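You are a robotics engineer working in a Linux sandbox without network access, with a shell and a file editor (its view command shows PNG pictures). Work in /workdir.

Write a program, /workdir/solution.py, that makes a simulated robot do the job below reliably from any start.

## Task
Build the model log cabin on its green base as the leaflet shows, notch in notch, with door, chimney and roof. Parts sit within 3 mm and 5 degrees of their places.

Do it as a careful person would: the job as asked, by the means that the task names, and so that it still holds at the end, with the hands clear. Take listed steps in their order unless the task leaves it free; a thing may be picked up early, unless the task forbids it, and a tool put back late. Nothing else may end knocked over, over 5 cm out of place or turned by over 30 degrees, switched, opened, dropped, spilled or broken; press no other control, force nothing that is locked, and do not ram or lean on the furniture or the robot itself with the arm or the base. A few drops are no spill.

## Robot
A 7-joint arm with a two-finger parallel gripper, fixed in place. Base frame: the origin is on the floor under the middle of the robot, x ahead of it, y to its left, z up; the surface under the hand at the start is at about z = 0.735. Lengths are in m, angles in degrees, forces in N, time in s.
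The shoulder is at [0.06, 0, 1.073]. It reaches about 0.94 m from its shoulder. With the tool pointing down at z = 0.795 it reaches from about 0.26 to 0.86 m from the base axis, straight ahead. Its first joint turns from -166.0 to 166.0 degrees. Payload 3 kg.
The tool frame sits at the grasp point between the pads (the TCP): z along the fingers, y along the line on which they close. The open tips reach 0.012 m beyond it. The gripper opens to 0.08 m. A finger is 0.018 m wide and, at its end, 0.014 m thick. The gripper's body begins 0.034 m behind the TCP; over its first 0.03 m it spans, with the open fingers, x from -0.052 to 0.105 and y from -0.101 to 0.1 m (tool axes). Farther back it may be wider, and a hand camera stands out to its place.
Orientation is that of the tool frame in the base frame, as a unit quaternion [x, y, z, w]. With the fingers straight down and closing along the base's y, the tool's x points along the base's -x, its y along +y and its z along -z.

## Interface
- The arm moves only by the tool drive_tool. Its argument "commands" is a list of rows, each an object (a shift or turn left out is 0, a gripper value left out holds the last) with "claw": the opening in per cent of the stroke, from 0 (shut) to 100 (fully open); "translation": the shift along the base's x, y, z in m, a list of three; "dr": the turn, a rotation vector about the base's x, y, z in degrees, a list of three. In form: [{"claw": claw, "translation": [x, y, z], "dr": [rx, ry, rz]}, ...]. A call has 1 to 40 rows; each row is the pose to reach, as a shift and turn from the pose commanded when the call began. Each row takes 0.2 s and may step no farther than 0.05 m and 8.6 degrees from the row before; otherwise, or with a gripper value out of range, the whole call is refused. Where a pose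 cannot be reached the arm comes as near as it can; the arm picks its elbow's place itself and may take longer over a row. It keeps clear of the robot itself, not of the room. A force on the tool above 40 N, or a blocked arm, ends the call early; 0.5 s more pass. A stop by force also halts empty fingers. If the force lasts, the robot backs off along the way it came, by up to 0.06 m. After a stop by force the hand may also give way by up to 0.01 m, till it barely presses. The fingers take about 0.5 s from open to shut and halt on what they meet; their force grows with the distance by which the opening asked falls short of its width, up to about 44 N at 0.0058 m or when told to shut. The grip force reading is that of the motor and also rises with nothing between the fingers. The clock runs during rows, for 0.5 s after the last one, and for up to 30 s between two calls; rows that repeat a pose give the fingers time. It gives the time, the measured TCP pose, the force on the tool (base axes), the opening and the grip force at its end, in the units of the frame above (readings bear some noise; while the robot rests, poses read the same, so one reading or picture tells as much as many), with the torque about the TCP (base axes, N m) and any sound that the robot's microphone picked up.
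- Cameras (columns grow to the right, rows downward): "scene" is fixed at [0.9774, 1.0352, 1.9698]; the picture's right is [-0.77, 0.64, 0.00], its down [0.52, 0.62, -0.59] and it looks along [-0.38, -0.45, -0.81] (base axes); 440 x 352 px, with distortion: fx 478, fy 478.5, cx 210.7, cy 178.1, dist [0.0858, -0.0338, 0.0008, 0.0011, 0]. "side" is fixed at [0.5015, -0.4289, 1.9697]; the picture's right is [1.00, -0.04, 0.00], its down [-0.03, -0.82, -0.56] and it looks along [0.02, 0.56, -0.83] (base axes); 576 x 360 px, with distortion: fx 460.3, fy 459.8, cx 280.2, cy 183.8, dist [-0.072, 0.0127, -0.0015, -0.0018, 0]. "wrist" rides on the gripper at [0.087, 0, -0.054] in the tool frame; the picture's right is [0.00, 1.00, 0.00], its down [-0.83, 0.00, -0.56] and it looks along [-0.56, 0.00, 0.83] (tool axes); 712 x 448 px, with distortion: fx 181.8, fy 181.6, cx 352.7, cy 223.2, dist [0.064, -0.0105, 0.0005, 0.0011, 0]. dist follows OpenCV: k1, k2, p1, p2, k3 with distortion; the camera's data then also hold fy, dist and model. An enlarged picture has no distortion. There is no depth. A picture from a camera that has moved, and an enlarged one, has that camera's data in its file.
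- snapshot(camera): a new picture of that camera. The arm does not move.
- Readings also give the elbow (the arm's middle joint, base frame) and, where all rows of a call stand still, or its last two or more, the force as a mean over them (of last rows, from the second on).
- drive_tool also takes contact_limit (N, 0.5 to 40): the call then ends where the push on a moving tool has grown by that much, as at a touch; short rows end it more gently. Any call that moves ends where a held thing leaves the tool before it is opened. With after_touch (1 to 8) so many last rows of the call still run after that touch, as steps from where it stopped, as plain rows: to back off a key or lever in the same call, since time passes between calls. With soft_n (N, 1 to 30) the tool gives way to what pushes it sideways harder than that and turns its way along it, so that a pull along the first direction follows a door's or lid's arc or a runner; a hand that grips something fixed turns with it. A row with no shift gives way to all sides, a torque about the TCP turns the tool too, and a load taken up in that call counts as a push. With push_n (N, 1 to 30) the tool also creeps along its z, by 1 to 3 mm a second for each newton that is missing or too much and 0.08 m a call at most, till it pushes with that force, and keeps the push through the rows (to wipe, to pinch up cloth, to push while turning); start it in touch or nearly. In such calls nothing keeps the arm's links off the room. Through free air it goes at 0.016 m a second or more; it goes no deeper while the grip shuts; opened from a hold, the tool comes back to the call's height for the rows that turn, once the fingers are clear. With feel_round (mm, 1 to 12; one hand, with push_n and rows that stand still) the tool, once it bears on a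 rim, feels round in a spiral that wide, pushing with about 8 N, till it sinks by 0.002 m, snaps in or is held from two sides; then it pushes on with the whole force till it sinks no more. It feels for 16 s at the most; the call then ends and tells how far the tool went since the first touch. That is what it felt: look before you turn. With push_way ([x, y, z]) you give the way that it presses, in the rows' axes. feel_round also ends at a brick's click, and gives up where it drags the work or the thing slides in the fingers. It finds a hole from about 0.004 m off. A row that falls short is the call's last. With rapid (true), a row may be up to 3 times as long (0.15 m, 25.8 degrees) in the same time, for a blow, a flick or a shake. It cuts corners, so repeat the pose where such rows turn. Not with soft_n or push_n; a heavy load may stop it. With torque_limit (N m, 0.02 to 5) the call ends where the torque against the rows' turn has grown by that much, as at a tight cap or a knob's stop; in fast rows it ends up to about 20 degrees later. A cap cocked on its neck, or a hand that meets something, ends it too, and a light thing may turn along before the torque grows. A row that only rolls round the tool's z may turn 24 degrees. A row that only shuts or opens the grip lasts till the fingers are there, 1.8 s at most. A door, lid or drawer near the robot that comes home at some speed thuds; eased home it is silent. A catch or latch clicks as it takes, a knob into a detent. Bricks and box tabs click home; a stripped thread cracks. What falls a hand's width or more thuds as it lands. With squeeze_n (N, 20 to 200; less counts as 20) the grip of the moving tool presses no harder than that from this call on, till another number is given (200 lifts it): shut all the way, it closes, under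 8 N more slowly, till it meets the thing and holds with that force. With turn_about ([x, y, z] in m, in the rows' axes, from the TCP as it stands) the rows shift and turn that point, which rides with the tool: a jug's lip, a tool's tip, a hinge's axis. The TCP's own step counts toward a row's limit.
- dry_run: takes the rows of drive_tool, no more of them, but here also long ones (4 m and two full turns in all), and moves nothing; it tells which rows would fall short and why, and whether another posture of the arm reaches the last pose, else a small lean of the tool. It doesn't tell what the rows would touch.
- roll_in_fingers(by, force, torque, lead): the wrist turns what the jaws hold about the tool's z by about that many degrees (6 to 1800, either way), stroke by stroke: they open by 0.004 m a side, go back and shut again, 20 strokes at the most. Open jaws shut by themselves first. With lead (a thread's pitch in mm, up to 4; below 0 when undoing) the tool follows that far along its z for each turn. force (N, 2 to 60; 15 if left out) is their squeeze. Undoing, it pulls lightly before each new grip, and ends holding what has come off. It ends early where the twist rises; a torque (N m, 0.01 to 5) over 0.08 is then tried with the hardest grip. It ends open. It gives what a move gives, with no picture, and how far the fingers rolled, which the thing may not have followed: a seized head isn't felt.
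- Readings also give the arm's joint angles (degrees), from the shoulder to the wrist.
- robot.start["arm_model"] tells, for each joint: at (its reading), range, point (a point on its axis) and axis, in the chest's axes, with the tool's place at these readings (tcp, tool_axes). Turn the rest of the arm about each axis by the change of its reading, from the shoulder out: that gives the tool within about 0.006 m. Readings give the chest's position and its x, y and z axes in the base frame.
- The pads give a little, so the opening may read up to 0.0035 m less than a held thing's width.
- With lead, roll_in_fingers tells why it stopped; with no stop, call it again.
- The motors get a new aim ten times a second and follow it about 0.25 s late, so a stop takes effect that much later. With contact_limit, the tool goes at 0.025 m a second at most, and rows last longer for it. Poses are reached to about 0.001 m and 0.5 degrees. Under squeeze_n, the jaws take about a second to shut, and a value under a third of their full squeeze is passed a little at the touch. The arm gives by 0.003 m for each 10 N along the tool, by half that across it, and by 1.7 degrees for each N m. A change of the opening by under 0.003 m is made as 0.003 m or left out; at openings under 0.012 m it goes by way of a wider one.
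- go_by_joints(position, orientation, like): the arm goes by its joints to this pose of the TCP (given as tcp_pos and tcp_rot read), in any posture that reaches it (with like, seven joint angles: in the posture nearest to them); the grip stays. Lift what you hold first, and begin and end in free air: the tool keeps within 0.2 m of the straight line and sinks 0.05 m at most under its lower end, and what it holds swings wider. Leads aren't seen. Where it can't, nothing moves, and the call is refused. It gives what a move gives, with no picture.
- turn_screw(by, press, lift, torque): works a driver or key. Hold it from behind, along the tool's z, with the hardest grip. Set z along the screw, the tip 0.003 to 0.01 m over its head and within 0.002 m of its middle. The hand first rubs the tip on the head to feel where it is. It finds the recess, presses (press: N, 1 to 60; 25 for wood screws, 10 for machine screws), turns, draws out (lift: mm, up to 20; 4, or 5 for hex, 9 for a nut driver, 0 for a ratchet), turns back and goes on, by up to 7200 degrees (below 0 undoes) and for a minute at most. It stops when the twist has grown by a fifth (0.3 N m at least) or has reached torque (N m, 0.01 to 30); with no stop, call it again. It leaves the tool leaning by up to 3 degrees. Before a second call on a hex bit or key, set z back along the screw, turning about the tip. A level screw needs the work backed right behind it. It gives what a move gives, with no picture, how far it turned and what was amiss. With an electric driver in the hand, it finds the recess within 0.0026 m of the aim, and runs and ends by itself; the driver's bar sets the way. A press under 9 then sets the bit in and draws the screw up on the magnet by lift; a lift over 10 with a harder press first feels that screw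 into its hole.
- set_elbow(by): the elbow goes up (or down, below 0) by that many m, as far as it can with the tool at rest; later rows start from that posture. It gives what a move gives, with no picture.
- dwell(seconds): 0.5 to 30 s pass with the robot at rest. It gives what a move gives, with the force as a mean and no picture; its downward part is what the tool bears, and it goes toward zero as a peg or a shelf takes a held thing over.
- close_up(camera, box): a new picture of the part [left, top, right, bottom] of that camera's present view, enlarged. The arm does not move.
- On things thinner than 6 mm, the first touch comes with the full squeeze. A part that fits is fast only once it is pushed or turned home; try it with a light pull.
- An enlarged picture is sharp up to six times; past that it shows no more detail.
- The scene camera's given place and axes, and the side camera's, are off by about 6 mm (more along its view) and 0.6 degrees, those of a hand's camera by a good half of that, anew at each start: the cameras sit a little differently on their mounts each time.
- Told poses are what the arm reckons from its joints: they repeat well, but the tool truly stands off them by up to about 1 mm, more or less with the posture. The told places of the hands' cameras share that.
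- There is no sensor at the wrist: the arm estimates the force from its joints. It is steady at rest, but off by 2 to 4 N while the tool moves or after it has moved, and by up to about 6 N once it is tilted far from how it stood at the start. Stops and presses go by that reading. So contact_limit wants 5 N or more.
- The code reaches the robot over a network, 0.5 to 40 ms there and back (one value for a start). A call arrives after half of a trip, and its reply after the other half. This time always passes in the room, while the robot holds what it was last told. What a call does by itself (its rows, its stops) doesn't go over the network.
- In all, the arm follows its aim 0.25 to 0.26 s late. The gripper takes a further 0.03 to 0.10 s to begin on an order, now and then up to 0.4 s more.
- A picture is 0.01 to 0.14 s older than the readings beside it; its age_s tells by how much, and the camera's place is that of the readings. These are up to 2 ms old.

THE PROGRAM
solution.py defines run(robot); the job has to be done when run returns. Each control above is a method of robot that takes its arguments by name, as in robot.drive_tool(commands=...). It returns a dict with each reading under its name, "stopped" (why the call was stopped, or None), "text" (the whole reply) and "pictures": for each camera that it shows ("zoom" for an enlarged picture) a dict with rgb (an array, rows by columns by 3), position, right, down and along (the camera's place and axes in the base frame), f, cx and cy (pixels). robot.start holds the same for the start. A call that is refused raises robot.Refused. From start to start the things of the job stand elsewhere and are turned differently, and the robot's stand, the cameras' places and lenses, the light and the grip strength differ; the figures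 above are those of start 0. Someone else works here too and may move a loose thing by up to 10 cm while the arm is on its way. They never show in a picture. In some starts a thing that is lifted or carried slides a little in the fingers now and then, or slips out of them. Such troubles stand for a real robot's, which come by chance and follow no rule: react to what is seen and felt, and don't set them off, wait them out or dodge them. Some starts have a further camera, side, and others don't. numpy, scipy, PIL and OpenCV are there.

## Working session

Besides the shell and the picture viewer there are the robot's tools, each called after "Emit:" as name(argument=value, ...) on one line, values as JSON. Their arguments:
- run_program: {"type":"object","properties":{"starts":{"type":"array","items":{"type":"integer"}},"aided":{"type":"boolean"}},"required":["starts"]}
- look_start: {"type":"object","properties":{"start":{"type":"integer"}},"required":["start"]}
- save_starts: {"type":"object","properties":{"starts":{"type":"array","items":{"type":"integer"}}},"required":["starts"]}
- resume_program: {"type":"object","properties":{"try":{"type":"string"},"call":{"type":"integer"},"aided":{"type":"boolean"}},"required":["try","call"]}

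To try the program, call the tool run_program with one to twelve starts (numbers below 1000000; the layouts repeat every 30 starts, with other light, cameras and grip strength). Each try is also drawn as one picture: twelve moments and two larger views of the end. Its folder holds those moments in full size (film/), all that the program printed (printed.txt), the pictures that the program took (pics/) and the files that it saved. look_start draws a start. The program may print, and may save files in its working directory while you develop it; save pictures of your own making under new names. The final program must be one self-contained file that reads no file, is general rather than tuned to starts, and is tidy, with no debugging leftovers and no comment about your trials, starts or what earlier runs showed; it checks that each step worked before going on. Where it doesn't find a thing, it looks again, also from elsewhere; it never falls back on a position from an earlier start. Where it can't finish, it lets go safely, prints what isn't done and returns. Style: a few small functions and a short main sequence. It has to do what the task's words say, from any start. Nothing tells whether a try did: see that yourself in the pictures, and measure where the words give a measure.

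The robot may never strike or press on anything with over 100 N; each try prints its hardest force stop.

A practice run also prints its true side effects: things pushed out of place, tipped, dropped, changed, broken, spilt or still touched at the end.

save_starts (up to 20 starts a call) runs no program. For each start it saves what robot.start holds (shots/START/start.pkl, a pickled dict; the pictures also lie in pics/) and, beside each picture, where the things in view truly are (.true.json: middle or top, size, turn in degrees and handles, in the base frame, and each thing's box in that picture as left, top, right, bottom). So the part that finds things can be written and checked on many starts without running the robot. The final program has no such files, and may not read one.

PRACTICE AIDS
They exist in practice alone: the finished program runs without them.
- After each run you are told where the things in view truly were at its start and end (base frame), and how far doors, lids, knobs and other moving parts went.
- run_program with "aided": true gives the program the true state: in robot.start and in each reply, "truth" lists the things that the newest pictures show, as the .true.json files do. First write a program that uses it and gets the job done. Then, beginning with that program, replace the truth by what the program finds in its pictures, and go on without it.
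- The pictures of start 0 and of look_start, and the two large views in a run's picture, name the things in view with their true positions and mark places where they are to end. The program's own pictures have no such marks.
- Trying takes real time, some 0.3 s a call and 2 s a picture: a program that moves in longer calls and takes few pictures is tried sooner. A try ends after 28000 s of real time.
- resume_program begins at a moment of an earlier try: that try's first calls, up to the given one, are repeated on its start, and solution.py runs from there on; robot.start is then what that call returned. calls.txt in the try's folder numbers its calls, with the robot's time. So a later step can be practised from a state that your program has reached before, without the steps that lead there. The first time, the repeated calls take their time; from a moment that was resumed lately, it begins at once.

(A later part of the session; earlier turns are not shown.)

```bash
cd /workdir && cat src/e_site.py
```

```text
# ---------------------------------------------------------------- Knowing the table

TOPS = {MAT: 9 * MM, BASE: -TABLE * MM}


def match(shape, guesses, view, others, doubts, slack=FREE):
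    """The likeness and pose of the best fit that starts from one of the guesses, with one of the doubts (mm)."""
    fits = [fit(shape, T, [view], doubt * MM, others, slack) for T in guesses for doubt in doubts]
    return max(((likeness(shape, T, [view], others), T) for T in fits), key=lambda found: found[0])


def measure(shape, guesses, view, others):
    """The likeness and pose of a part that a close view should show at one of the guesses. Where it
    matches poorly, the part is sought round about."""
    def refined(score, found):
        if shape in LOGS and score > 0.15:
            found = fit(shape, fit_roll(shape, found, view, range(-90, 90, 5)), [view], MM, others)
            found = fit_roll(shape, found, view, range(-14, 15, 2))
            score = likeness(shape, found, [view], others)
        return score, found

    best = refined(*match(shape, guesses, view, others, (0.6, 1.5, 4)))
    if best[0] < 0.55:
        spread = np.r_[[5 * MM] * 3, 0.8 if shape in LOGS else 0.15, 0.08, 0.08]
        around = [guesses[0] @ nudge(step) for step in np.random.default_rng(0).normal(0, spread, (60, 6))]
        afar = refined(*match(shape, around, view, others, [3]))
        best = afar if afar[0] > best[0] + 0.08 else best
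    return best[0], min(twins(shape, best[1]), key=lambda T: norm(turn(T, guesses[0])))


def alike(shape, T):
    """Poses that a part seen roughly at T may truly have."""
    if shape in (DOOR, CHIMNEY) and abs(T[2, 2]) < 0.5:
        return [T, T @ pose(2 * shape.middle, x=180)]
    return [T @ pose(x=tilt) for tilt in ((0, -15, 15) if shape is PANEL else (0,))]


def twins(shape, T):
    """The poses in which a part looks just as at T."""
    return [T @ pose(x=x, z=z) for x in (0, 180)[:1 + (shape in LOGS)] for z in (0, 180)]


@functools.cache
def resting_poses(shape):
    return [resting(shape, pose(z=angle) @ rest)
            for rest in RESTS[shape] for angle in range(0, 180 if rest is UPRIGHT else 360, 4)]


@functools.cache
def leaning_poses(shape):
    tilts = [pose(y=pitch) for pitch in (0, 12, 24, 36, 48)] if shape in LOGS else [
        pose(x=x, y=y) for x, y in ((0, 0), (20, 0), (-20, 0), (0, 20), (0, -20))]
    return [resting(shape, pose(z=angle) @ tilt @ rest) for rest in RESTS[shape] for tilt in tilts for angle in range(0, 360, 6)]


def shadow(shape, T):
    return cv2.convexHull(np.float32(apply(T, shape.corners)[:, :2] / MM))


def overlap(a, b):
    """The share of the smaller of two things that the other covers, seen from above."""
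    a, b = shadow(*a), shadow(*b)
    return cv2.intersectConvexConvex(a, b)[0] / min(cv2.contourArea(a), cv2.contourArea(b))


class Site:
    """Where things stand: the base, the mat and the leaflet, the parts built in and the loose ones."""

    def __init__(self, base):
        self.base, self.fixtures, self.built, self.sightings, self.loose = base, [], (), [], []
        self.setbacks, self.origin = 0, None

    @property
    def floor(self):
        return self.table[2, 3]

    @property
    def mat(self):
        return self.fixtures[0][1]

    @property
    def table(self):
        """A frame on the table, under the place that the base has on the mat at first."""
        return self.mat @ shift(-12, 49) if self.fixtures else self.base @ shift(z=TABLE)

    @property
    def to_do(self):
        return [step for step in range(len(STEPS)) if step not in self.built]

    @property
    def seated(self):
        return [(STEPS[step][0], self.base @ STEPS[step][1]) for step in self.built]

    @property
    def fixed(self):
        return [(BASE, self.base), *self.fixtures, *self.seated]

    def shift_all(self, by):
        self.base, self.fixtures = by @ self.base, [(shape, by @ T) for shape, T in self.fixtures]
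        self.sightings = [(score, (shape, by @ T)) for score, (shape, T) in self.sightings]
        self.choose()

    def things(self, but=None):
        return self.fixed + [part for part in self.loose if part is not but]

    def ground(self, points):
        """The height of the table, the mat or the base's plate under each point."""
        heights = np.full(len(points), self.floor)
        for shape, at in self.fixed[::-1]:
            if shape in TOPS:
                local = apply(inv(at), points)[:, :2]
                heights[np.all((local > shape.low[:2]) & (local < shape.high[:2]), axis=1)] = self.floor + TOPS[shape]
        return heights

    def grounded(self, shape, T, view):
        """Slides a pose along the line of sight till the part rests on the ground."""
        points, ray = apply(T, shape.point), (T - view.T)[:3, 3]
        return pose(ray * np.max(self.ground(points) - points[:, 2]) / ray[2]) @ T

    def plausible(self, shape, T):
        """Whether a part could stand at T: over the table, borne by something, and not sunk in a fixed thing."""
        inner = apply(T, shape.inner[::8])
        borne = (np.min(inner[:, 2] - self.ground(inner)) < 12 * MM
                 or any(touches(shape, T, *thing, 5 * MM) for thing in self.things()))
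        if not borne or TABLE_TOP.distance(apply(inv(self.mat), inner.mean(0))) > 0:
            return False
        sunk = [other.distance(apply(inv(at), inner)) < (-9 if other is EASEL else -1) * MM
                for other, at in self.fixed if other is not MAT]
        return np.mean(np.any([inner[:, 2] < self.floor - 2 * MM, *sunk], axis=0)) < 0.15

    def forget(self, gone):
        self.sightings = [(score, part) for score, part in self.sightings if not gone(part)]
        self.choose()

    def weed(self):
        """Drops the sightings that are poor or were outdone."""
        self.sightings = [(score, part) for score, part in self.sightings if score > 0.33 and self.holds(part)]
        self.choose()

    def note(self, score, shape, T):
        """Records a sighting and gives the part."""
        self.sightings.append((score, (shape, T)))
        self.choose()
        return self.sightings[-1][1]

    def parts(self, shape):
        """The loose parts of a shape; only those on the base, if there are any."""
        parts = [part for part in self.loose if part[0] is shape]
        return [part for part in parts if self.on_base(part)] or parts

    def on_base(self, part):
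        return overlap(part, (BASE, self.base)) > 0.15

    def fills(self, part, seat):
        """Whether a part sits in a seat."""
        return any(near(part[1], twin, 2.5, 4) for twin in twins(part[0], self.base @ seat))

    def missing(self):
        """The kinds of parts of which too few are known."""
        return set(collections.Counter(STEPS[step][0] for step in self.to_do)
                   - collections.Counter(shape for shape, _ in self.loose))

    def vanished(self, part, view, others):
        """Whether a thing that should be in plain view does not show in its place."""
        (shape, T), others = part, [other for other in others if other is not part]
        if len(view.visible(shape, T, others)) < 0.7 * len(shape.outline(apply(inv(T), view.T[:3, 3]))):
            return False
        score = match(shape, [T], view, others, (1, 3))[0]
        log("shows", shape, score, T, view)
        return score < 0.2

    def holds(self, part):
        return any(part is other for other in self.loose)

    def choose(self):
        """Takes the best sightings that don't share a place as the loose parts."""
        left, self.loose = [STEPS[step][0] for step in self.to_do], []
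        for _, part in sorted(self.sightings, key=lambda sighting: -sighting[0]):
            if part[0] in left and all(overlap(part, other) < 0.35 for other in self.loose):
                left.remove(part[0])
                self.loose.append(part)

    def study(self, view, middle, half):
        """Searches a patch of the table (its frame and half sizes) for the parts that are still needed."""
        def settled(shape, guesses, doubt):
            return match(shape, [self.grounded(shape, T, view) for T in guesses], view, self.fixtures, [doubt], LYING)

        needed = [STEPS[step][0] for step in self.to_do]
        wanted = [(shape, resting_poses(shape), needed.count(shape) + 9) for shape in NAMES if shape in needed]
        for _, shape, T in search(view, middle @ shift(z=5), np.array(half) * MM, wanted):
            score, T = settled(shape, alike(shape, T), 4)
            if score > 0.15 and self.plausible(shape, T):
                score, T = settled(shape, [settled(shape, alike(shape, T), 3)[1]], 2)
                leaning = 1 if shape in (*LOGS, PANEL) else abs(T[2, :3]).max() ** 6
                self.note(score * leaning * view.holds(apply(T, shape.point)).mean() ** 3, shape, T)

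    def rummage(self, view, middle, half):
        """Searches a patch of the table for missing parts that lie on other things or lean against them."""
        def credible(shape, T):
            size = norm(np.ptp(view.project(apply(T, shape.corners))[0], axis=0)) * view.grain(T)
            return size > 1.1 * shape.radius and self.plausible(shape, T)

        top = max([STEPS[step][1][2, 3] / MM for step in self.built], default=0) - TABLE
        known = [(cabin(self.built), self.base), *self.loose]
        for shape in [shape for shape in NAMES if shape in self.missing()]:
            found = [match(shape, alike(shape, T), view, (), (2, 5)) for height in np.arange(9, top + 25, 20) for _, _, T
                     in search(view, middle @ shift(z=height), np.array(half) * MM, [(shape, leaning_poses(shape), 5)], known)]
            for _, T in sorted([(score, T) for score, T in found if credible(shape, T)], key=lambda best: -best[0])[:4]:
                score, T = measure(shape, [T], view, self.fixed)
                if score > 0.4 and credible(shape, T):
                    self.note(score, shape, T)
```

```bash
cd /workdir && cat src/f_plan.py
```

```text
# ---------------------------------------------------------------- Planning

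# By how many mm the fingers may open wider than a part, the best first.
TAKING, LEAVING = np.array([16, 10, 7]), np.array([20, 10, 5])
EXTREMES = np.vstack([PALM.corners[:4], CAMERA.corners[:8]])


def clear(movers, things, floor, margin=1.5 * MM):
    """Whether the moving shapes keep a margin to the things and the table."""
    return (all(apply(T, shape.corners)[:, 2].min() > floor + margin for shape, T in movers)
            and not any(touches(*mover, *thing, margin) for mover in movers for thing in things))


def hand_at(T, gap):
    return [(fingers(round(gap)), T), (PALM, T), (CAMERA, T)]


def arm_clear(arm, joints, things, floor):
    """Whether the forearm and the wrist, taken as a row of balls, keep off the things and the table."""
    tool, points, axes = arm.forward(joints)
    balls = np.vstack([np.linspace(points[3], points[4], 6), points[4] + np.outer((0.04, -0.04), axes[5]),
                       (tool @ shift(z=-200))[:3, 3]])
    return balls[:, 2].min() > floor + 0.09 and all(
        shape.distance(apply(inv(T), balls)).min() > 0.08
        for shape, T in things if shape is EASEL or T[2, 3] + 2 * shape.radius + 0.08 > balls[:, 2].min())


@functools.cache
def grips(shape):
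    """Every way to hold a part: the tool's poses in the part's frame, the widths held and how awkward each is."""
    rows = [(at @ pose(y=pitch) @ pose(z=side) @ shift(z=-depth), width, risk + depth / 15)
            for at, width, risk in PINCHES[shape] for pitch in range(0, 360, 15) for side in (0, 180) for depth in (4, 8)]
    return [np.array(column) for column in zip(*rows)]


def strain(arm, site, T, limit):
    """How awkward tool poses are for the arm; infinite where they lean past the limit or are plainly impossible."""
    lean = np.degrees(np.arccos(np.clip(-T[..., 2, 2], -1, 1)))
    twist = abs(arm.bearings(T)[1] - arm.limits[6].mean())
    wrist = (T @ shift(z=-207))[..., :3, 3] - arm.shoulder
    cramp = np.maximum(0.335 - norm(wrist[..., :2], axis=-1), 0)
    lowest = T[..., 2, 3] + (T[..., 2, :3] @ EXTREMES.T).min(-1)
    possible = (lean < limit) & (norm(wrist, axis=-1) < arm.span) & (lowest > site.floor)
    return np.where(possible, lean / 40 + (twist / np.pi) ** 4 + 20 * cramp, np.inf)


def handy(joints, T):
    """Whether the arm has a posture, with the elbow up, from which small moves of the tool need no great turns."""
    if joints is None:
        return False
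    elbow, forearm, wrist = abs(np.degrees(joints[[2, 4, 5]]))
    return elbow < 35 and (wrist > 17 or forearm < 25 and T[2, 2] < -0.95)


def opening(arm, site, T, gaps, others, own=(), margin=1.5 * MM):
    """The first of the gaps with which the hand has room to come to a pose and to leave it, or None.
    It keeps well off the mat's edge, since a nudge to the mat topples what stands on it."""
    def room(tool, gap, things=(*own, *others, (APRON, site.mat))):
        return clear(hand_at(tool, gap), things, site.floor, margin)

    def reached(joints):
        return handy(joints, T) and arm_clear(arm, joints, others, site.floor)

    joints = arm.solve(T) if room(T, gaps[-1]) else None
    if (not reached(joints) or not all(reached(arm.solve(away, joints)) for away in (T @ shift(z=-HOVER), shift(z=LIFT) @ T))
            or not all(room(shift(z=rise) @ T, gaps[-1], others) for rise in (10, 25, LIFT))):
        return None
    return next((gap for gap in gaps if all(room(T @ shift(z=-back), gap) for back in range(0, HOVER + 1, 10))), None)


def release_gap(arm, site, goal):
    """The gap with which the part in the hand can be let go at a pose, or None."""
    tool, gaps = goal @ inv(arm.load[1]), arm.width + LEAVING
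    return (opening(arm, site, tool, gaps[:2], site.things(), margin=2.5 * MM)
            or opening(arm, site, tool, gaps[1:], site.things(), margin=0))


Plan = collections.namedtuple("Plan", "cost part tool gap grip width")
Goal = collections.namedtuple("Goal", "pose cost useful", defaults=[0, lambda: True])


def choose_grip(arm, site, part, goals):
    """The easiest way to take a part such that it can be set at one of the goals, or None.
    The more setbacks there have been, the more the choice is left to chance."""
    (shape, T), others = part, site.things(part)
    poses, widths, awkward = grips(shape)
    tools = np.array([goal.pose for goal in goals])[:, None] @ poses
    costs = awkward + strain(arm, site, T @ poses, LEANS[shape]) + strain(arm, site, tools, LEANS[shape])
    costs += np.add.outer([goal.cost for goal in goals], np.random.default_rng(site.setbacks).random(len(poses)) * (site.setbacks // 2) / 2)
    taking = functools.cache(lambda k: opening(arm, site, T @ poses[k], widths[k] + TAKING, others, [part]))
    for j, k in zip(*np.unravel_index(np.argsort(costs, axis=None)[:np.isfinite(costs).sum()], costs.shape)):
        if (taking(k) and opening(arm, site, tools[j, k], widths[k] + LEAVING, others, [(shape, goals[j].pose)])
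                and goals[j].useful()):
            return Plan(costs[j, k], part, T @ poses[k], taking(k), poses[k], widths[k])
    return None


def free_places(site, shape, rest):
    """Goals on the mat, well away from the cabin and the edges, where a part that rests in this way has most room."""
    mat, outline, places, chosen = site.mat, apply(resting(shape, rest), shape.point[::10]), [], []
    others = cKDTree(np.vstack([apply(T, other.point[::4])[:, :2] for other, T in site.things() if other is not MAT]))
    ways = [pose(z=yaw) for yaw in range(0, 180, 30 if shape is GABLE else 90)]
    for way in ways:
        bounds = (MAT.high - abs(apply(way, outline)).max(0))[:2] / MM - 15
        bounds -= 35 * abs(way[:2, 1]) * (shape in LOGS) + np.array([0, 40]) * (shape is GABLE)
        for x, y in itertools.product(*(np.linspace(-r, r, int(r / 5) + 1) for r in bounds.clip(0))):
            T = mat @ shift(x, y, 9) @ way
            room = others.query(apply(T, outline)[:, :2])[0].min() / MM
            if abs((inv(site.base) @ T)[0, 3]) > 225 * MM and room > 15:
                places.append(Goal(T, 40 / room + abs(y) / 200))
    for place in sorted(places, key=lambda place: place.cost):
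        if len(chosen) < 3 * len(ways) and not any(near(place.pose, other.pose, 70, 20) for other in chosen):
            chosen.append(place)
    return [Goal(T @ pose(z=half_turn) @ resting(shape, rest), cost)
            for T, cost, _ in chosen for half_turn in (0, 180)[:1 + (rest is not UPRIGHT)]]


def seatings(site, shape, seat):
    """Lists of poses in which a part may be let go into its seat, the best first. Where the arm cannot lean
    enough, a panel is set on its upper edge and tips on to the slope, and a log is laid in still rolled."""
    T = site.base @ seat
    if shape is PANEL:
        return [twins(shape, T @ shift(y=36 + tilt / 8) @ pose(x=-tilt) @ shift(y=-35)) for tilt in range(0, 29, 7)]
    rolls = np.array([0, 15, 30, 45, 60] if shape in LOGS else [0])
    rises = shape.high[1] * (np.cos(np.radians(60 - rolls)) - 0.5)
    return [[twin for x in {roll, -roll} for twin in twins(shape, T @ pose((0, 0, rise), x=x))]
            for roll, rise in zip(rolls, rises)]


def destinations(arm, site, shape, seat):
    """Lists of goals to bring a part to, the best first: its seat, then free places on the mat in each way to rest.
    Of those, the ones from which it can be brought on to a better goal come first."""
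    def leads_on(place, better):
        return functools.cache(lambda: any(choose_grip(arm, site, (shape, place), goals) for goals in better))

    def laid(places, roll):
        return [Goal(twin, *rest) for T, *rest in places for x in {roll, -roll} for twin in twins(shape, T @ pose(x=x))]

    seats = [] if seat is None else [[Goal(T) for T in poses] for poses in seatings(site, shape, seat)]
    yield from seats
    better = seats[:4]
    for rest in RESTS[shape]:
        if places := free_places(site, shape, rest):
            choices = [[Goal(T, cost, leads_on(T, better)) for T, cost, _ in places], places] if seats else [places]
            yield from itertools.starmap(laid, itertools.product(choices, range(0, 91 if shape in LOGS else 1, 15)))
            better = [*better, laid(places, 0)]


def choose_part(arm, site, parts, seat):
    """The plan for that one of the like parts which is easiest to bring nearer to the seat, or None. Logs go from
    the mat's middle to its front, each making way for the next; parts that may topple off its edge go first."""
    def cost(plan):
        y = (inv(site.mat) @ plan.part[1])[1, 3]
        rolls = plan.part[0] in LOGS and abs(y - MAT.low[1]) > 6 * MM
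        return plan.cost + (10 * min(abs(y), 0.15) + 1.5 * (y > 0) if rolls else -10 * abs(y))

    for goals in destinations(arm, site, parts[0][0], seat):
        plans = [plan for part in parts if (plan := choose_grip(arm, site, part, goals))]
        if plans:
            return min(plans, key=cost)
    return None


def choose_goal(arm, site, seat):
    """The best pose to which the part in the hand can be brought."""
    shape, held = arm.load
    for goals in destinations(arm, site, shape, seat):
        tools = np.array([goal.pose for goal in goals]) @ inv(held)
        costs = strain(arm, site, tools, LEANS[shape] + 20) + [goal.cost for goal in goals]
        for k in np.argsort(costs)[:np.isfinite(costs).sum()]:
            if release_gap(arm, site, goals[k].pose) and goals[k].useful():
                return goals[k].pose
    raise Trouble(f"there is no place for the {NAMES[shape]}")


def hemmed_in(part, walls):
    """Whether these walls leave the hand little room straight over a part's middle."""
    poses, widths, awkward = grips(part[0])
    tools, widths = part[1] @ poses[awkward < 0.6], widths[awkward < 0.6]
    plain = np.flatnonzero(tools[:, 2, 2] < min(tools[:, 2, 2].min() + 0.001, -0.9))
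    return len(plain) > 0 and not any(clear(hand_at(tools[k], widths[k] + 10), walls, 0, 7 * MM) for k in plain)


def crossing(arm, site, a, b, margin):
    """Whether the arm and its load keep clear of everything while the joints go from a to b."""
    def free(joints):
        T = arm.forward(joints)[0]
        movers = hand_at(T, arm.gap) + ([(arm.load[0], T @ arm.load[1])] if arm.load else [])
        return clear(movers, things, site.floor, margin) and arm_clear(arm, joints, things, site.floor)

    things, span = site.things(), norm((arm.forward(a)[0] - arm.forward(b)[0])[:3, 3]) + 0.12 * abs(a - b).max()
    return all(map(free, np.linspace(a, b, int(span / 0.015) + 2)))


def find_route(arm, site, goal):
    """A free way for the hand and its load: straight up, across by the joints and straight down.
    Gives the pose at the top, the joint angles at the stages of the crossing and the margin that it keeps."""
    def climb(T, joints, height):
        while T[2, 3] < height - MM:
            higher = pose((0, 0, min(0.01, height - T[2, 3]))) @ T
            if (solved := arm.solve(higher, joints)) is None:
                break
            T, joints = higher, solved
        return T, joints

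    def inland(T, height, by):
        outward = (T[:3, 3] - arm.shoulder) * [1, 1, 0]
        return pose(unit(outward) * max(-by, 0.32 - norm(outward)) + (0, 0, max(0, height - T[2, 3]))) @ T

    def stages(a, b):
        span = max(norm((arm.forward(a)[0] - arm.forward(b)[0])[:3, 3]), 0.25 * abs(a - b)[:6].max())
        return np.linspace(a, b, int(span / 0.25) + 2)[1:]

    last = arm.solve(goal)
    detours = sorted(itertools.product((0, 0.02, 0.04, 0.07, 0.11, 0.16, 0.24, 0.33), (0, 0.06, 0.15)), key=sum)
    for margin, (rise, back) in itertools.product((10 * MM, 3 * MM), detours):
        height = min(max(arm.T[2, 3], goal[2, 3]), site.floor + 0.2) + rise
        up, first = climb(arm.T, arm.joints, height)
        between = [arm.solve(inland(T, height, back)) for T in (arm.T, goal) if back]
        if last is not None and all(joints is not None for joints in between):
            legs = list(itertools.pairwise([first, *between, climb(goal, last, height)[1]]))
            if all(crossing(arm, site, *leg, margin) for leg in legs):
                return up, np.vstack([stages(*leg) for leg in legs]), margin
    raise Trouble("there is no free way")


def follow(arm, site, up, stages, margin):
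    """Follows a route. The arm picks its own posture, so each stage is checked from where the joints truly are.
    Gives whether it got through."""
    if not near(arm.T, up, 3, 1):
        arm.move(up)
    for joints in stages:
        if not crossing(arm, site, arm.joints, joints, 0.6 * margin):
            return False
        if not (arm.load and arm.glide(joints)):
            arm.swing(joints)
    return True


def travel(arm, site, goal):
    """Takes the hand to a pose by a free way."""
    if not near(arm.T, goal, 20, 8) and not any(follow(arm, site, *find_route(arm, site, goal)) for _ in range(5)):
        raise Trouble("the arm does not keep to its way")
    if not near(arm.T, goal, 3, 1):
        arm.move(goal)


def overlook(arm, site, point, height, yaw):
    """Brings the hand about that high over a point, with the camera looking toward the yaw."""
    outward = unit((point - arm.shoulder) * [1, 1, 0])
    for aside, back, rise in itertools.product((0, 60, -60), (0, 0.06, -0.06, 0.12, 0.18, 0.25), (0, 0.08, 0.16)):
        T = pose(point - back * outward + (0, 0, height + rise), y=180, z=yaw + aside)
        if arm.solve(T) is not None and clear(hand_at(T, arm.gap), site.things(), site.floor, 20 * MM):
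            return travel(arm, site, T)
    raise Trouble("a place cannot be looked at")
```

```bash
cd /workdir && cat src/g_job.py
```

```text
# ---------------------------------------------------------------- Finding the things

def yaw_of(T):
    return np.degrees(np.arctan2(T[1, 0], T[0, 0]))


def patch(middle, half, top=27):
    """The corners of the space over a patch of the table, given by its frame and its sizes in mm."""
    return apply(middle, block((-half[0], half[0]), (-half[1], half[1]), (0, top)))


def base_candidates(arm, view, ground, half):
    found = search(view, ground, half, [(BASE, [pose(z=yaw) for yaw in range(0, 360, 3)], 3)])
    return [T for _, _, T in found]


def find_base(arm):
    """Finds the base in the scene camera, or else in a sweep of the hand, and checks it from above."""
    level = pose((0, 0, SURFACE - TABLE * MM))
    arm.move(pose((0, 0, max(0, level[2, 3] + HIGH - arm.T[2, 3]))) @ arm.T)
    height, width = arm.robot.start["pictures"]["scene"]["rgb"].shape[:2]
    scene = View(arm.robot.close_up(camera="scene", box=[0, 0, width - 1, height - 1])["pictures"]["zoom"])
    places = [T @ shift(y=-90) @ CROSSWISE for T in base_candidates(arm, scene, level @ shift(x=400), (0.5, 0.8))]
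    for place in places + [level @ pose(z=heading) @ shift(x=450) for heading in (45, 0, -45, 90, -90)]:
        with contextlib.suppress(Trouble):
            overlook(arm, Site(level), place[:3, 3], HIGH, yaw_of(place))
            view = arm.look(patch(place @ shift(x=90, z=TABLE), (250, 300)))
            guesses = base_candidates(arm, view, place @ shift(x=90), (0.22, 0.25))
            score, base = match(BASE, guesses or [place], view, (), [6], (0.05, 0.05, 0.02, 1e-4, 1e-4, 0.5))
            if score > 0.3:
                return base
    raise Trouble("the base is not in sight")


def survey_views(arm, site, y=-90, turned=90):
    """Views of the whole table in patches, each with its frame and its half sizes."""
    views = []
    for x, wide in ((-340, 280), (350, 280), (0, 170)):
        overlook(arm, site, (site.table @ shift(x, y, -TABLE))[:3, 3], HIGH, yaw_of(site.table) + turned)
        for row, half in ((-110, (wide, 145)), (120, (280, 150))):
            middle = site.table @ shift(x, row)
            views.append((arm.look(patch(middle, np.add(half, 25), 90 if x or row < 0 else 290)), middle, half))
    return views


def find_fixtures(site, views):
    """Finds the mat and the leaflet."""
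    def best(shape, guesses, doubt, least, name):
        fits = [fit(shape, T, views, doubt * MM, [(BASE, site.base)], LEVEL) for T in guesses]
        score, T = max([(0, None), *[(likeness(shape, T, views), T) for T in fits]], key=lambda found: found[0])
        log("fixture", shape, score, site.base if T is None else T)
        if score < least:
            raise Trouble(f"the {name} is not in sight")
        return T

    around = [(0, 0)] if site.fixtures else itertools.product(range(-90, 91, 45), range(-100, 101, 25))
    mat = best(MAT, [site.table @ shift(12 + x, y - 49) for x, y in around], 14, 0.1, "mat")
    poses = [pose(z=yaw) for yaw in np.arange(-24, 25, 1.5)]
    found = search(views[-1], mat @ shift(-12, 219), (0.25, 0.12), [(LEAFLET, poses, 8)])
    site.fixtures = [(MAT, mat), (EASEL, best(LEAFLET, [T for _, _, T in found], 6, 0.3, "leaflet"))]


def base_view(arm, site, yaw):
    travel(arm, site, site.base @ shift(13, -30, 170) @ pose(y=180, z=yaw) @ shift(x=-30))
    return arm.look(apply(site.base, BASE.corners))


def gauge(arm, site, views):
    """Calibrates the hand camera, and these views of it, on the base."""
    views = [*views, *[base_view(arm, site, yaw) for yaw in (0, 180, 90)]]
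    arm.mount, site.base = calibrate(site.base, views)
    if min(likeness(BASE, site.base, [view]) for view in views[-5:]) < 0.35:
        raise Trouble("the base has not stayed in its place")


def feel_table(arm, site):
    """Touches a free spot in front of the mat with the fingertips, and corrects all heights by what is felt."""
    spots = [site.table @ shift(x, -221, 12) @ pose(y=180, z=yaw)
             for x in sorted(range(-400, 401, 20), key=abs) for yaw in (90, -90)]
    touch = next((T for T in spots if opening(arm, site, shift(z=12) @ T, [2], site.things(), margin=10 * MM)), None)
    if touch is None:
        raise Trouble("there is no free spot on the table")
    arm.open(0)
    travel(arm, site, shift(z=30) @ touch)
    felt = arm.reach(shift(z=-25) @ touch, stride=0.002, contact_limit=6)
    rise = pose((0, 0, (arm.T - touch)[2, 3]))
    arm.move(shift(z=HOVER) @ arm.T)
    if not felt:
        raise Trouble("the table was not felt")
    arm.mount = inv(rise @ arm.eye) @ arm.eye @ arm.mount
    site.shift_all(rise)


def set_up(arm):
    """Finds the base, calibrates the hand camera on it and finds everything else."""
    arm.mount = np.eye(4)
    site = Site(find_base(arm))
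    patches = survey_views(arm, site)
    views = [view for view, _, _ in patches]
    find_fixtures(site, views)
    gauge(arm, site, views)
    find_fixtures(site, views)
    for found in patches[:-1]:
        site.study(*found)
    confirm(arm, site)
    if site.missing():
        survey(arm, site, 1)
    feel_table(arm, site)
    return site


def survey(arm, site, attempt):
    """Searches the whole table anew, at each attempt from elsewhere, and the cabin too if parts are still missing."""
    patches = survey_views(arm, site, *[(-90, 90), (-40, 0), (-40, 180)][attempt % 3])
    site.forget(lambda part: not site.on_base(part))
    for found in patches[:-1]:
        site.study(*found)
    confirm(arm, site)
    for x in (0, -280, 280):
        if site.missing():
            look_around(arm, site, (site.base @ shift(x))[:3, 3], 170, 90 * (attempt % 4))


def look_around(arm, site, point, half=150, turned=0):
    """Looks closely at the table round a point, and replaces what was known of the parts there."""
    heading = np.degrees(np.arctan2(*(point - arm.shoulder)[1::-1]))
    middle = pose((*point[:2], site.floor), z=yaw_of(site.base))
    overlook(arm, site, (middle @ shift(z=-TABLE))[:3, 3], 0.11 + half * MM, heading + turned)
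    view = arm.look(patch(middle, (half + 70, half + 70), 70))
    site.forget(lambda part: np.all(abs(apply(inv(middle) @ part[1], part[0].middle)[:2]) < (half - 10) * MM)
                and likeness(*part, [view], site.fixed) < 0.5)
    site.study(view, middle, (half, half))
    if half > 60:
        site.weed()
        site.rummage(view, middle, (half, half))


def confirm(arm, site):
    """Takes a closer look at the parts that were seen only poorly."""
    visited = []
    for _ in range(8):
        places = [part[1][:3, 3] for score, part in site.sightings if score < 0.52 and site.holds(part)]
        places = [place for place in places if all(norm(place - other) > 0.04 for other in visited)]
        if not places:
            break
        visited.append(places[0])
        site.forget(lambda part: norm(part[1][:3, 3] - places[0]) < 0.02)
        with contextlib.suppress(Trouble):
            look_around(arm, site, places[0], 60)
    site.weed()


# ---------------------------------------------------------------- Building

def sight(arm, site, part):
    """Measures a loose part from where the hand is. Gives the part."""
    shape, T = part
    view = arm.look(apply(T, shape.corners))
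    score, seen = measure(shape, alike(shape, T), view, site.things(part))
    log("sight", shape, score, seen, view)
    site.forget(lambda other: other is part)
    if score < 0.4 or not site.plausible(shape, seen):
        raise Trouble(f"the {NAMES[shape]} is not where it was")
    return site.note(score + 0.3, shape, seen)


def measure_load(arm, view):
    """Measures how the part lies in the fingers, between which it may have turned."""
    shape, held = arm.load
    score, T = measure(shape, [arm.T @ held], view, ())
    if score < 0.45:
        turned = measure(shape, [arm.T @ pose(y=angle) @ held for angle in sorted(range(-45, 46, 3), key=abs)], view, ())
        score, T = turned if turned[0] > score + 0.08 else (score, T)
    log("load", shape, score, T, view, inv(arm.T) @ T @ inv(held))
    if score < 0.35:
        raise Trouble(f"the {NAMES[shape]} does not show in the fingers")
    arm.load = shape, inv(arm.T) @ T


def measure_cabin(site, view, parts):
    """Measures where the cabin stands, in a view that these parts hide some of. Where it should show well
    and does not, it is sought round about. Parts that have left their seats count as not built."""
    shape = cabin(site.built)
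    score, base = match(shape, [site.base], view, parts, [2], STEADY)
    if score < 0.33 and len(view.visible(shape, base, parts)) > 400:
        found = search(view, site.base, (0.12, 0.12), [(shape, [pose(z=yaw) for yaw in range(-30, 31, 2)], 4)])
        score, base = match(shape, [site.base, *[T for _, _, T in found]], view, parts, (2, 6), STEADY)
        if score < 0.25:
            raise Trouble("the cabin does not show where it stood")
    log("base", BASE, score, base, view, inv(site.base) @ base)
    site.base = base
    seated = site.seated
    gone = [step for step, part in zip(site.built, seated)
            if site.vanished(part, view, [(BASE, base), *seated, *site.loose, *parts])]
    if gone:
        site.built = tuple(step for step in site.built if step not in gone)
        raise Trouble(f"the {NAMES[STEPS[gone[0]][0]]} has left its seat", base[:3, 3])


def check_neighbours(arm, site, part):
    """Makes sure that the parts round one that is to be taken still lie where they were."""
    others = neighbours(site, part, 0.07)
    if others:
        view = arm.look(np.vstack([apply(T, shape.corners) for shape, T in others]))
        for shape, T in [other for other in others if site.vanished(other, view, site.things())]:
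            raise Trouble(f"a {NAMES[shape]} has moved", T[:3, 3])


def lift(arm, site):
    """Lifts the part in the hand. A log is first drawn toward the mat's middle line, away from the table's edge."""
    def way(across, inward):
        over = pose(site.mat[:3, :2] @ (across, -np.sign(y) * inward)) @ arm.T
        return [shift(z=15) @ arm.T, shift(z=15) @ over, shift(z=LIFT) @ over]

    def free(poses):
        postures = [arm.solve(tool) for tool in poses]
        return all(map(handy, postures, poses)) and all(crossing(arm, site, *leg, 4 * MM) for leg in itertools.pairwise(postures))

    shape, T = arm.load[0], arm.T @ arm.load[1]
    y = (inv(site.mat) @ T)[1, 3] if shape in LOGS and not site.on_base((shape, T)) else 0
    shifts = itertools.product(np.linspace(-0.16, 0.16, 9), np.arange(abs(y) - 0.03, 0.005, -0.015))
    ways = [way(*by) for by in sorted(shifts, key=lambda by: abs(by[0]) / 4 - by[1]) if abs(by[0]) < 3 * by[1]]
    poses = next(filter(free, ways), [shift(z=LIFT) @ arm.T])
    if stopped := arm.drive([T for leg in itertools.pairwise([arm.T, *poses]) for T in straight(*leg, 0.012)]):
        raise Trouble(stopped)


def turn_first(arm, site, tool):
    """Turns a log on the spot if that leaves it crosswise, in which way it cannot roll to the table's edge."""
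    turned = pose((arm.T - tool)[:3, 3]) @ tool
    if arm.load[0] in LOGS and abs((inv(site.mat) @ turned @ arm.load[1])[1, 0]) > 0.7:
        joints = arm.solve(turned)
        if handy(joints, turned) and crossing(arm, site, arm.joints, joints, 10 * MM):
            travel(arm, site, turned)


def take(arm, site, plan, seat):
    """Picks up a part, after a look at it from just above. Leaves it where it turns out not to be grippable."""
    shape = plan.part[0]
    for _ in range(4):
        arm.open(plan.gap)
        travel(arm, site, plan.tool @ shift(z=-HOVER))
        part = sight(arm, site, plan.part)
        tool = part[1] @ plan.grip
        if near(tool, plan.tool, 8, 5) and opening(arm, site, tool, [plan.gap], site.things(part), [part], MM):
            break
        if not (plan := choose_part(arm, site, [part], seat)):
            site.setbacks += 1
            return
    else:
        raise Trouble(f"the {NAMES[shape]} does not stay put")
    if not site.setbacks:
        check_neighbours(arm, site, part)
    log("take", shape, plan.cost, tool, None, plan.grip)
    arm.move(tool @ shift(z=-35))
    arm.move(tool, contact_limit=8)
    site.forget(lambda other: other is part)
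    site.origin = tool
    arm.grip(shape, inv(plan.grip), plan.width)
    lift(arm, site)
    measure_load(arm, arm.look(apply(arm.T @ arm.load[1], shape.corners)))


def line_up(arm, site, seat):
    """Brings the part in the hand just over the best pose for it, by sight of the part and the cabin.
    Gives that pose in the cabin's frame, and the gap with which to let go."""
    shape, gap = arm.load[0], None
    for _ in range(5):
        if not gap:
            goal = inv(site.base) @ choose_goal(arm, site, seat)
            turn_first(arm, site, site.base @ goal @ inv(arm.load[1]))
        travel(arm, site, shift(z=25) @ site.base @ goal @ inv(arm.load[1]))
        view = arm.look(np.vstack([apply(arm.T @ arm.load[1], shape.corners), apply(site.base, BASE.corners)]))
        if site.on_base((shape, site.base @ goal)):
            measure_cabin(site, view, [(shape, arm.T @ arm.load[1])])
        measure_load(arm, view)
        above, gap = shift(z=25) @ site.base @ goal @ inv(arm.load[1]), release_gap(arm, site, site.base @ goal)
        if gap and near(arm.T, above, 3, 5 if shape in LOGS else 2):
            arm.move(above)
            return goal, gap
    raise Trouble(f"the {NAMES[shape]} does not hold still in the fingers")


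def lower(arm, tool):
    """Lowers the part in the hand by feel. Where it catches on the edge of a notch, it is tried a little to either side."""
    def height():
        log("down", arm.load[0], aside, arm.T @ arm.load[1], None, inv(tool) @ arm.T)
        return (arm.T - tool)[2, 3] / MM

    along, aside = (tool @ arm.load[1])[:3, 0] * MM, 0
    if not arm.reach(shift(z=6) @ tool, contact_limit=7):
        arm.reach(shift(z=0.5) @ tool, stride=0.002, contact_limit=6)
    if 1.5 < height() < 5:
        for _ in range(2):
            arm.reach(shift(z=6) @ tool)
        arm.reach(tool, stride=0.002)
        for step in (0.7, -1.4, 2.1, -2.8, 3.5, -4.2):
            if height() < 1.2:
                break
            up, over = shift(z=3) @ arm.T, pose(along * step) @ arm.T
            arm.drive([up, up, shift(z=3) @ over, shift(z=3) @ over, over])
            aside += step
    if height() > 3:
        raise Trouble(f"the {NAMES[arm.load[0]]} does not go down")


def set_down(arm, site, seat):
    """Lowers the part in the hand into the seat, or else on to the mat, lets it go and looks where it lies."""
    shape, (goal, gap) = arm.load[0], line_up(arm, site, seat)
    lower(arm, site.base @ goal @ inv(arm.load[1]))
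    arm.release(gap)
    arm.move(arm.T @ shift(z=-HOVER))
    view = arm.look(np.vstack([apply(site.base @ goal, shape.corners), apply(site.base, BASE.corners)]))
    if site.on_base((shape, site.base @ goal)):
        measure_cabin(site, view, [(shape, site.base @ goal)])
    score, T = measure(shape, alike(shape, site.base @ goal), view, site.fixed)
    log("seated", shape, score, T, view, inv(site.base @ goal) @ T)
    if score < 0.4:
        raise Trouble(f"the {NAMES[shape]} is not where it was let go")
    site.note(score + 0.3, shape, T)


def put_back(arm, site):
    """Lowers the part in the hand by feel to where it was taken from, and lets it go."""
    travel(arm, site, shift(z=LIFT) @ site.origin)
    arm.reach(site.origin, stride=0.004, contact_limit=6)
    arm.release(arm.width + LEAVING[0])


def recover(arm, site, place):
    """Backs off after a failed step, and at every other one puts the part back. With an empty hand it looks
    at the place or under the hand, and at the cabin."""
    arm.reach(arm.T)
    if arm.load:
        arm.reach(shift(z=LIFT if arm.T[2, 3] < site.floor + 0.25 else 0) @ arm.T)
        if site.setbacks % 2 == 0:
            put_back(arm, site)
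    if not arm.load:
        point = arm.T[:3, 3] if place is None else place
        if arm.T[2, 3] < site.floor + 0.2:
            arm.open(min(arm.gap + 8, 80))
            arm.reach(arm.T @ shift(z=-HOVER))
        for half in (150, 80)[:1 + (place is not None)]:
            look_around(arm, site, point, half)
        confirm(arm, site)
        if site.missing():
            survey(arm, site, site.setbacks)
        overlook(arm, site, (site.base @ shift(y=-60))[:3, 3], 0.26, yaw_of(site.base) + 90)
        measure_cabin(site, arm.look(patch(site.base, (200, 160), 130)), site.loose)


def in_the_way(site, shape, seat):
    """The loose parts that lie on the base, or that the cabin hems in once this seat is filled."""
    walls = [*site.seated, (shape, site.base @ seat)]
    return [part for part in site.loose if site.on_base(part) and part[0] is not shape or hemmed_in(part, walls)]


def neighbours(site, part, reach):
    """The other loose parts that lie within some reach of a part, the nearest first."""
    outline = cKDTree(apply(part[1], part[0].point))
    gaps = [(outline.query(apply(other[1], other[0].point))[0].min(), other) for other in site.loose if other is not part]
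    return [other for gap, other in sorted(gaps, key=lambda found: found[0]) if gap < reach]


def choose_move(arm, site, shape, seat, attempt):
    """The plan to take a part that is in the way, else one for the seat, else one that may hem that in."""
    wanted = site.parts(shape)
    first = in_the_way(site, shape, seat) if attempt < 3 else []
    last = [part for part in neighbours(site, wanted[0], 0.11) if part[0] is not shape] if site.setbacks else []
    for parts in [*[[part] for part in first], wanted, *[[part] for part in last]]:
        if plan := choose_part(arm, site, parts, seat if parts[0][0] is shape else None):
            return plan
    raise Trouble(f"no {NAMES[shape]} can be gripped", wanted[attempt % len(wanted)][1][:3, 3])


def advance(arm, site, shape, seat, attempt):
    """Makes one move toward filling a seat: clears a part out of the way, or brings one nearer to the seat."""
    if not arm.load:
        if not site.parts(shape) or attempt % 5 == 4:
            survey(arm, site, attempt)
        if not site.parts(shape):
            raise Trouble(f"no {NAMES[shape]} is in sight")
        plan = choose_move(arm, site, shape, seat, attempt)
        take(arm, site, plan, seat if plan.part[0] is shape else None)
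    if arm.load:
        set_down(arm, site, seat if arm.load[0] is shape else None)


def work(arm, site, shape, seat, attempt):
    """Makes a move toward filling a seat, and recovers from it if it goes wrong."""
    try:
        advance(arm, site, shape, seat, attempt)
    except Trouble as trouble:
        print(f"Trying again: {trouble}")
        site.setbacks += 1
        with contextlib.suppress(Trouble):
            recover(arm, site, trouble.place)


def build(arm, site):
    """Works at the leaflet's first open step till its part is seen in its seat, and so on to the last."""
    attempts = collections.Counter()
    while site.to_do:
        step = site.to_do[0]
        shape, seat = STEPS[step]
        if any(site.fills(part, seat) for part in site.parts(shape)):
            site.built, site.setbacks = (*site.built, step), 0
            site.forget(lambda part: site.fills(part, seat))
        elif attempts[step] < 14:
            work(arm, site, shape, seat, attempts[step])
            attempts[step] += 1
        else:
            raise Trouble(f"the {NAMES[shape]} could not be seated, so the steps from there on are left")


def withdraw(arm, site):
    """Puts back what the hand still holds and lifts the hand clear."""
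    with contextlib.suppress(Trouble):
        if arm.load:
            put_back(arm, site)
    with contextlib.suppress(Trouble):
        arm.reach(arm.T @ shift(z=-HOVER))


def persist(action, *arguments):
    """Tries an action up to three times."""
    for _ in range(2):
        try:
            return action(*arguments)
        except Trouble as trouble:
            print(f"Trying again: {trouble}")
    return action(*arguments)


def run(robot):
    arm, site = Arm(robot), None
    try:
        site = persist(set_up, arm)
        log("setup", BASE, 0, site.base, None, arm.mount, site)
        build(arm, site)
    except Trouble as trouble:
        print(f"Not done: {trouble}")
    withdraw(arm, site)
```

```bash
cd /workdir && cat lg.sh mv.py ov.py zs.py mkres.py exp_topple.py; ls; ls -d */ | head -50; cat lib.py
```

```text
#!/bin/sh
# lg.sh RUN FROM TO : log lines between calls
awk -v a=$2 -v b=$3 '{n=substr($1,2)+0; if(n>=a&&n<=b) print}' runs/$1/log.txt | sed 's/  */ /g; s/\[ /[/g; s/stopped in row/row/; s/the force on the tool.*was ask[a-z]*//' | cut -c1-${4:-130}
# mv.py RUN FROM TO: tcp in cabin frame, joints, force, gap
exec(open('lib.py').read())
import re
class R: pass
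run=sys.argv[1]; r=R(); r.start=start(int(run.split('start')[1])); arm=Arm(r); B=pickle.load(open(f'runs/{run}/snaps.pkl','rb'))[0]['base']
for l in open(f'runs/{run}/moves.txt'):
    c=int(l.split()[0][1:])
    if int(sys.argv[2])<=c<=int(sys.argv[3]):
        g=[np.array(eval(x)) for x in re.findall(r'\[[^\]]*\]',l)]; T=inv(B)@arm.forward(np.radians(g[0]))[0]
        print(*l.split()[:3],(apply(inv(B),g[2])*1e3).round().astype(int).tolist(),show(T)[3:].round().astype(int).tolist(),g[0].round().astype(int).tolist(),g[3].tolist(),l.split()[-1])
# ov.py RUN picN... : overlay logged fits
exec(open('lib.py').read())
run=sys.argv[1]; s=int(run.split('start')[1]); L=pickle.load(open(f'runs/{run}/log.pkl','rb')); files=sorted(glob.glob(f'runs/{run}/pics/*zoom.png'),key=lambda p:(len(p),p))
if not glob.glob(f'runs/{run}/pics/000*') or len(files)>0 and int(os.path.basename(files[0])[:3])>20: files=files[int(os.environ.get('OFF',0)):]
ims=[]
for n in map(int,[a for a in sys.argv[2:] if a.isdigit()]):
    p=load(files[n]); v=View(p); v.rgb=p['rgb']; items=[]
    for tag,k,T,m,VT in L:
        if m==n: v.T=VT; items.append((globals()[k],T))
    im=draw(v,items if 'raw' not in sys.argv else [],1); cv2.putText(im,str(n),(5,20),0,.7,(255,255,255),2); ims.append(im)
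W=1500; k=1 if len(ims)==1 else 2 if len(ims)<5 else 3; w=W//k
ims=[cv2.resize(i,None,fx=min(w/i.shape[1],w*.8/i.shape[0]),fy=min(w/i.shape[1],w*.8/i.shape[0]),interpolation=cv2.INTER_AREA) for i in ims]
h=max(i.shape[0] for i in ims); out=np.zeros((h*-(-len(ims)//k),W,3),np.uint8)
for n,i in enumerate(ims): out[n//k*h:n//k*h+i.shape[0],n%k*w:n%k*w+i.shape[1]]=i
cv2.imwrite('tmp/ov.png',out)
# zs.py RUN n... : raw zoom pictures (n), or film frames (fN) -> tmp/f.png
import cv2,numpy as np,glob,sys
run=sys.argv[1]; f=sorted(glob.glob(f'runs/{run}/pics/*zoom.png'),key=lambda p:(len(p),p)); film=sorted(glob.glob(f'runs/{run}/film/*.png'))
ims=[]
for a in sys.argv[2:]:
    x=cv2.imread(film[int(a[1:])])[:,70:570] if a[0]=='f' else cv2.imread(f[int(a)])
    s=min(500/x.shape[1],340/x.shape[0]); x=cv2.resize(x,None,fx=s,fy=s,interpolation=cv2.INTER_AREA)
    x=np.pad(x,((0,340-x.shape[0]),(0,500-x.shape[1]),(0,0))); cv2.putText(x,a,(5,20),0,.7,(255,255,255),2); ims.append(x)
k=3 if len(ims)!=4 else 2
while len(ims)%k and len(ims)>k: ims.append(ims[0]*0)
cv2.imwrite('tmp/f.png',np.vstack([np.hstack(ims[i:i+k]) for i in range(0,len(ims),k)]))
# mkres.py RUN CALLS [exp.py]: solution.py that resumes at the snapshot taken at that call; no CALLS lists them
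import sys,pickle,glob,base64
run=sys.argv[1]; snaps=pickle.load(open(f'runs/{run}/snaps.pkl','rb'))
if len(sys.argv)==2: print([(s['calls'],s['built']) for s in snaps if s['what']=='make room']); sys.exit()
snap=[s for s in snaps if s['calls']<=int(sys.argv[2])][-1]
src=''.join(open(f).read() for f in sorted(glob.glob('src/*.py')))
src+=f'\n\nimport base64\n_SNAP=_pickle.loads(base64.b64decode({base64.b64encode(pickle.dumps(snap))!r}))\n'
src+=open(sys.argv[3]).read() if len(sys.argv)>3 else '''
def run(robot):
    arm, site = _restore(_Robot(robot), _SNAP)
    try:
        build(arm, site)
    except Trouble as e:
        print('Not done', e)
    withdraw(arm, site)
'''
open('solution.py','w').write(src); print(snap['calls'],snap['built'])


_work2 = work


def work(arm, site, shape, seat, attempt):
    rng = np.random.default_rng(_S.setdefault("seed", int(abs(site.base[0, 3] + site.base[1, 3]) * 1e5)))
    when, side = rng.choice([4, 8, 12]), rng.choice([1, -1])
    if len(site.built) == when and not _S.get("toppled") and not arm.load:
        _S["toppled"] = True
        gables = sorted(site.parts(GABLE), key=lambda p: (inv(site.base) @ p[1])[1, 3] * side)
        at = apply(inv(site.base), gables[0][1][:3, 3]) / MM
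        for yaw in (90, -90):
            T = site.base @ shift(at[0] + 18, at[1] - side * 24, at[2] + 46) @ pose(y=180, z=yaw)
            if opening(arm, site, T, [2], site.things()):
                arm.open(0)
                travel(arm, site, shift(z=50) @ T)
                arm.move(T)
                arm.reach(pose(site.base[:3, 1] * side * 0.016) @ T, stride=0.004)
                arm.reach(shift(z=80) @ arm.T)
                print("TOPPLED", when, side)
                break
    _work2(arm, site, shape, seat, attempt)
devlib.py
dims.py
dv.py
e1.py
e2.py
e3.py
e4.py
ed.py
exp.py
exp10.py
exp_topple.py
lg.sh
lib.py
log.txt
mk.sh
mkres.py
mont.py
mv.py
old
ov.py
pics
runs
shots
solution.py
src
start0
t1.py
t10.py
t11.py
t12.py
t13.py
t14.py
t15.py
t16.py
t17.py
t18.py
t19.py
t2.py
t20.py
t21.py
t22.py
t23.py
t24.py
t25.py
t26.py
t27.py
t28.py
t29.py
t3.py
t30.py
t31.py
t32.py
t33.py
t34.py
t35.py
t36.py
t37.py
t4.py
t40.py
t41.py
t42.py
t43.py
t44.py
t45.py
t5.py
t50.py
t51.py
t52.py
t53.py
t54.py
t55.py
t56.py
t57.py
t6.py
t60.py
t61.py
t62.py
t63.py
t64.py
t65.py
t66.py
t67.py
t68.py
t69.py
t7.py
t8.py
t9.py
tmp
truthlib.py
zs.py
old/
pics/
runs/
shots/
src/
start0/
tmp/
import sys,time,glob,os,pickle,warnings; warnings.simplefilter('ignore')
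for f in sorted(glob.glob('/workdir/src/*.py')): exec(compile(open(f).read(),f,'exec'))
from dv import load; from mont import mont; from truthlib import truth
np.set_printoptions(suppress=True,linewidth=200)
NAME={globals()[k]:k for k in 'BASE MAT APRON LEAFLET EASEL LONG SHORT RIDGE GABLE PANEL DOOR CHIMNEY PALM CAMERA'.split()}
KIND={'long toy log':LONG,'short toy log':SHORT,'toy gable':GABLE,'toy roof panel':PANEL,'toy ridge pole':RIDGE,'toy chimney':CHIMNEY}
def show(T): return np.r_[T[:3,3]*1e3,Rotation.from_matrix(T[:3,:3]).as_euler('xyz',degrees=True)].round(1)
def start(s): return pickle.load(open(f'/workdir/shots/{s%30}/start.pkl','rb'))
def wrist_view(p,s,mount=np.eye(4),gap=80):
    st=start(s); T=pose(st['tcp_pos']); T[:3,:3]=Rotation.from_quat(st['tcp_rot']).as_matrix()
    tool=camera_pose(p)@inv(inv(T)@camera_pose(st['pictures']['wrist']))
    v=View(p,mount,[(fingers(gap),tool),(PALM,tool@shift(z=-2))]); v.rgb=p['rgb']; v.tool=tool; return v
def draw(v,items,s=1,im=None,col=(255,255,0)):
    if im is None: im=cv2.resize(v.rgb[:,:,::-1],None,fx=s,fy=s,interpolation=cv2.INTER_CUBIC)
    for shape,T in items:
        i=v.visible(shape,T,[o for o in items if o[1] is not T])
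        for p in v.project(apply(T,shape.point[i]))[0]: cv2.circle(im,tuple(np.round(((p+.5)*s-.5)*8).astype(int)),6,col,-1,cv2.LINE_AA,3)
    return im
def zooms(run): return [load(f) for f in sorted(glob.glob(f'/workdir/runs/{run}/pics/*zoom.png'),key=lambda p:(len(p),p))]
def truebase(s):
    b=[t for t in truth(s%30) if 'base' in t['name']][0]
    return pose((*b['centre'][:2],.762),z=b['yaw'])@pose((-.0135,0,0))

def getsite(s):
    f=sorted(glob.glob(f'/workdir/runs/*_start{s}/snaps.pkl')); f=[x for x in f if pickle.load(open(x,'rb'))[0]['built']==0]
    if not f: return pickle.load(open(f'/workdir/tmp/site_{s}.pkl','rb'))
    n=pickle.load(open(f[-1],'rb'))[0]; return n['base'],n['fixtures'],[(k,T) for _,k,T in n['loose']]

def truesite(s,sign=1):
    B=truebase(s); S=Site(B); S.fixtures=[(MAT,B@shift(12,-49,TABLE)),(EASEL,B@shift(0,150,TABLE))]
    def drop(sh,T):
        p=apply(T,sh.point); return pose((0,0,np.max(S.ground(p)-p[:,2])))@T
    for t in truth(s%30):
        sh=KIND.get(t['name'])
        if sh is None or sh is CHIMNEY: continue
        roll=(t.get('tilt',0)+90)%180-90 if sh in LOGS else 0
        roll=roll if abs(roll)>8 else 0
        c=[drop(sh,pose((*t['centre'][:2],1),z=t['yaw'])@pose(y=b)@pose(x=a+roll*sign)) for b in np.arange(-8,8.1,.5) for a in (range(-14,15,2) if sh is PANEL else [0])] if t['centre'][2]<.755 or sh is PANEL else [drop(sh,pose((*t['centre'][:2],1),z=t['yaw'],x=roll*sign))]
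        S.note(1,sh,min(c,key=lambda T:apply(T,sh.middle)[2]))
    S.note(1,DOOR,B@shift(-380,52,-18)); return S

def logged(run,n,gap=None):
    """view n of a run with logged camera pose, and its log entries"""
    L=pickle.load(open(f'/workdir/runs/{run}/log.pkl','rb')); p=load(sorted(glob.glob(f'/workdir/runs/{run}/pics/*zoom.png'),key=lambda p:(len(p),p))[n])
    sn=pickle.load(open(f'/workdir/runs/{run}/snaps.pkl','rb'))[0]
    v=View(p,sn['mount']); v.rgb=p['rgb']; v.tool=camera_pose(p)@inv(sn['eye'])
    if gap: v.screens=[(fingers(gap),v.tool),(PALM,v.tool@shift(z=-2))]
    return v,[(tag,globals()[k],T) for tag,k,T,m,VT in L if m==n],sn

def snapsite(run,k=-1):
    sn=pickle.load(open(f'/workdir/runs/{run}/snaps.pkl','rb'))[k]
    S=Site(sn['base']); S.fixtures=[(globals()[n],T) for n,T in sn['fixtures']]; S.built=tuple(range(sn['built']))
    for sc,n,T in sn['loose']: S.note(sc,globals()[n],T)
    return S,sn
def zoomview(run,n,sn,gap=8):
    p=load(sorted(glob.glob(f'/workdir/runs/{run}/pics/*zoom.png'),key=lambda p:(len(p),p))[n])
    v=View(p,sn['mount']); v.rgb=p['rgb']; v.tool=camera_pose(p)@inv(sn['eye']); v.screens=[(fingers(gap),v.tool),(PALM,v.tool@shift(z=-2))]
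    return v
```

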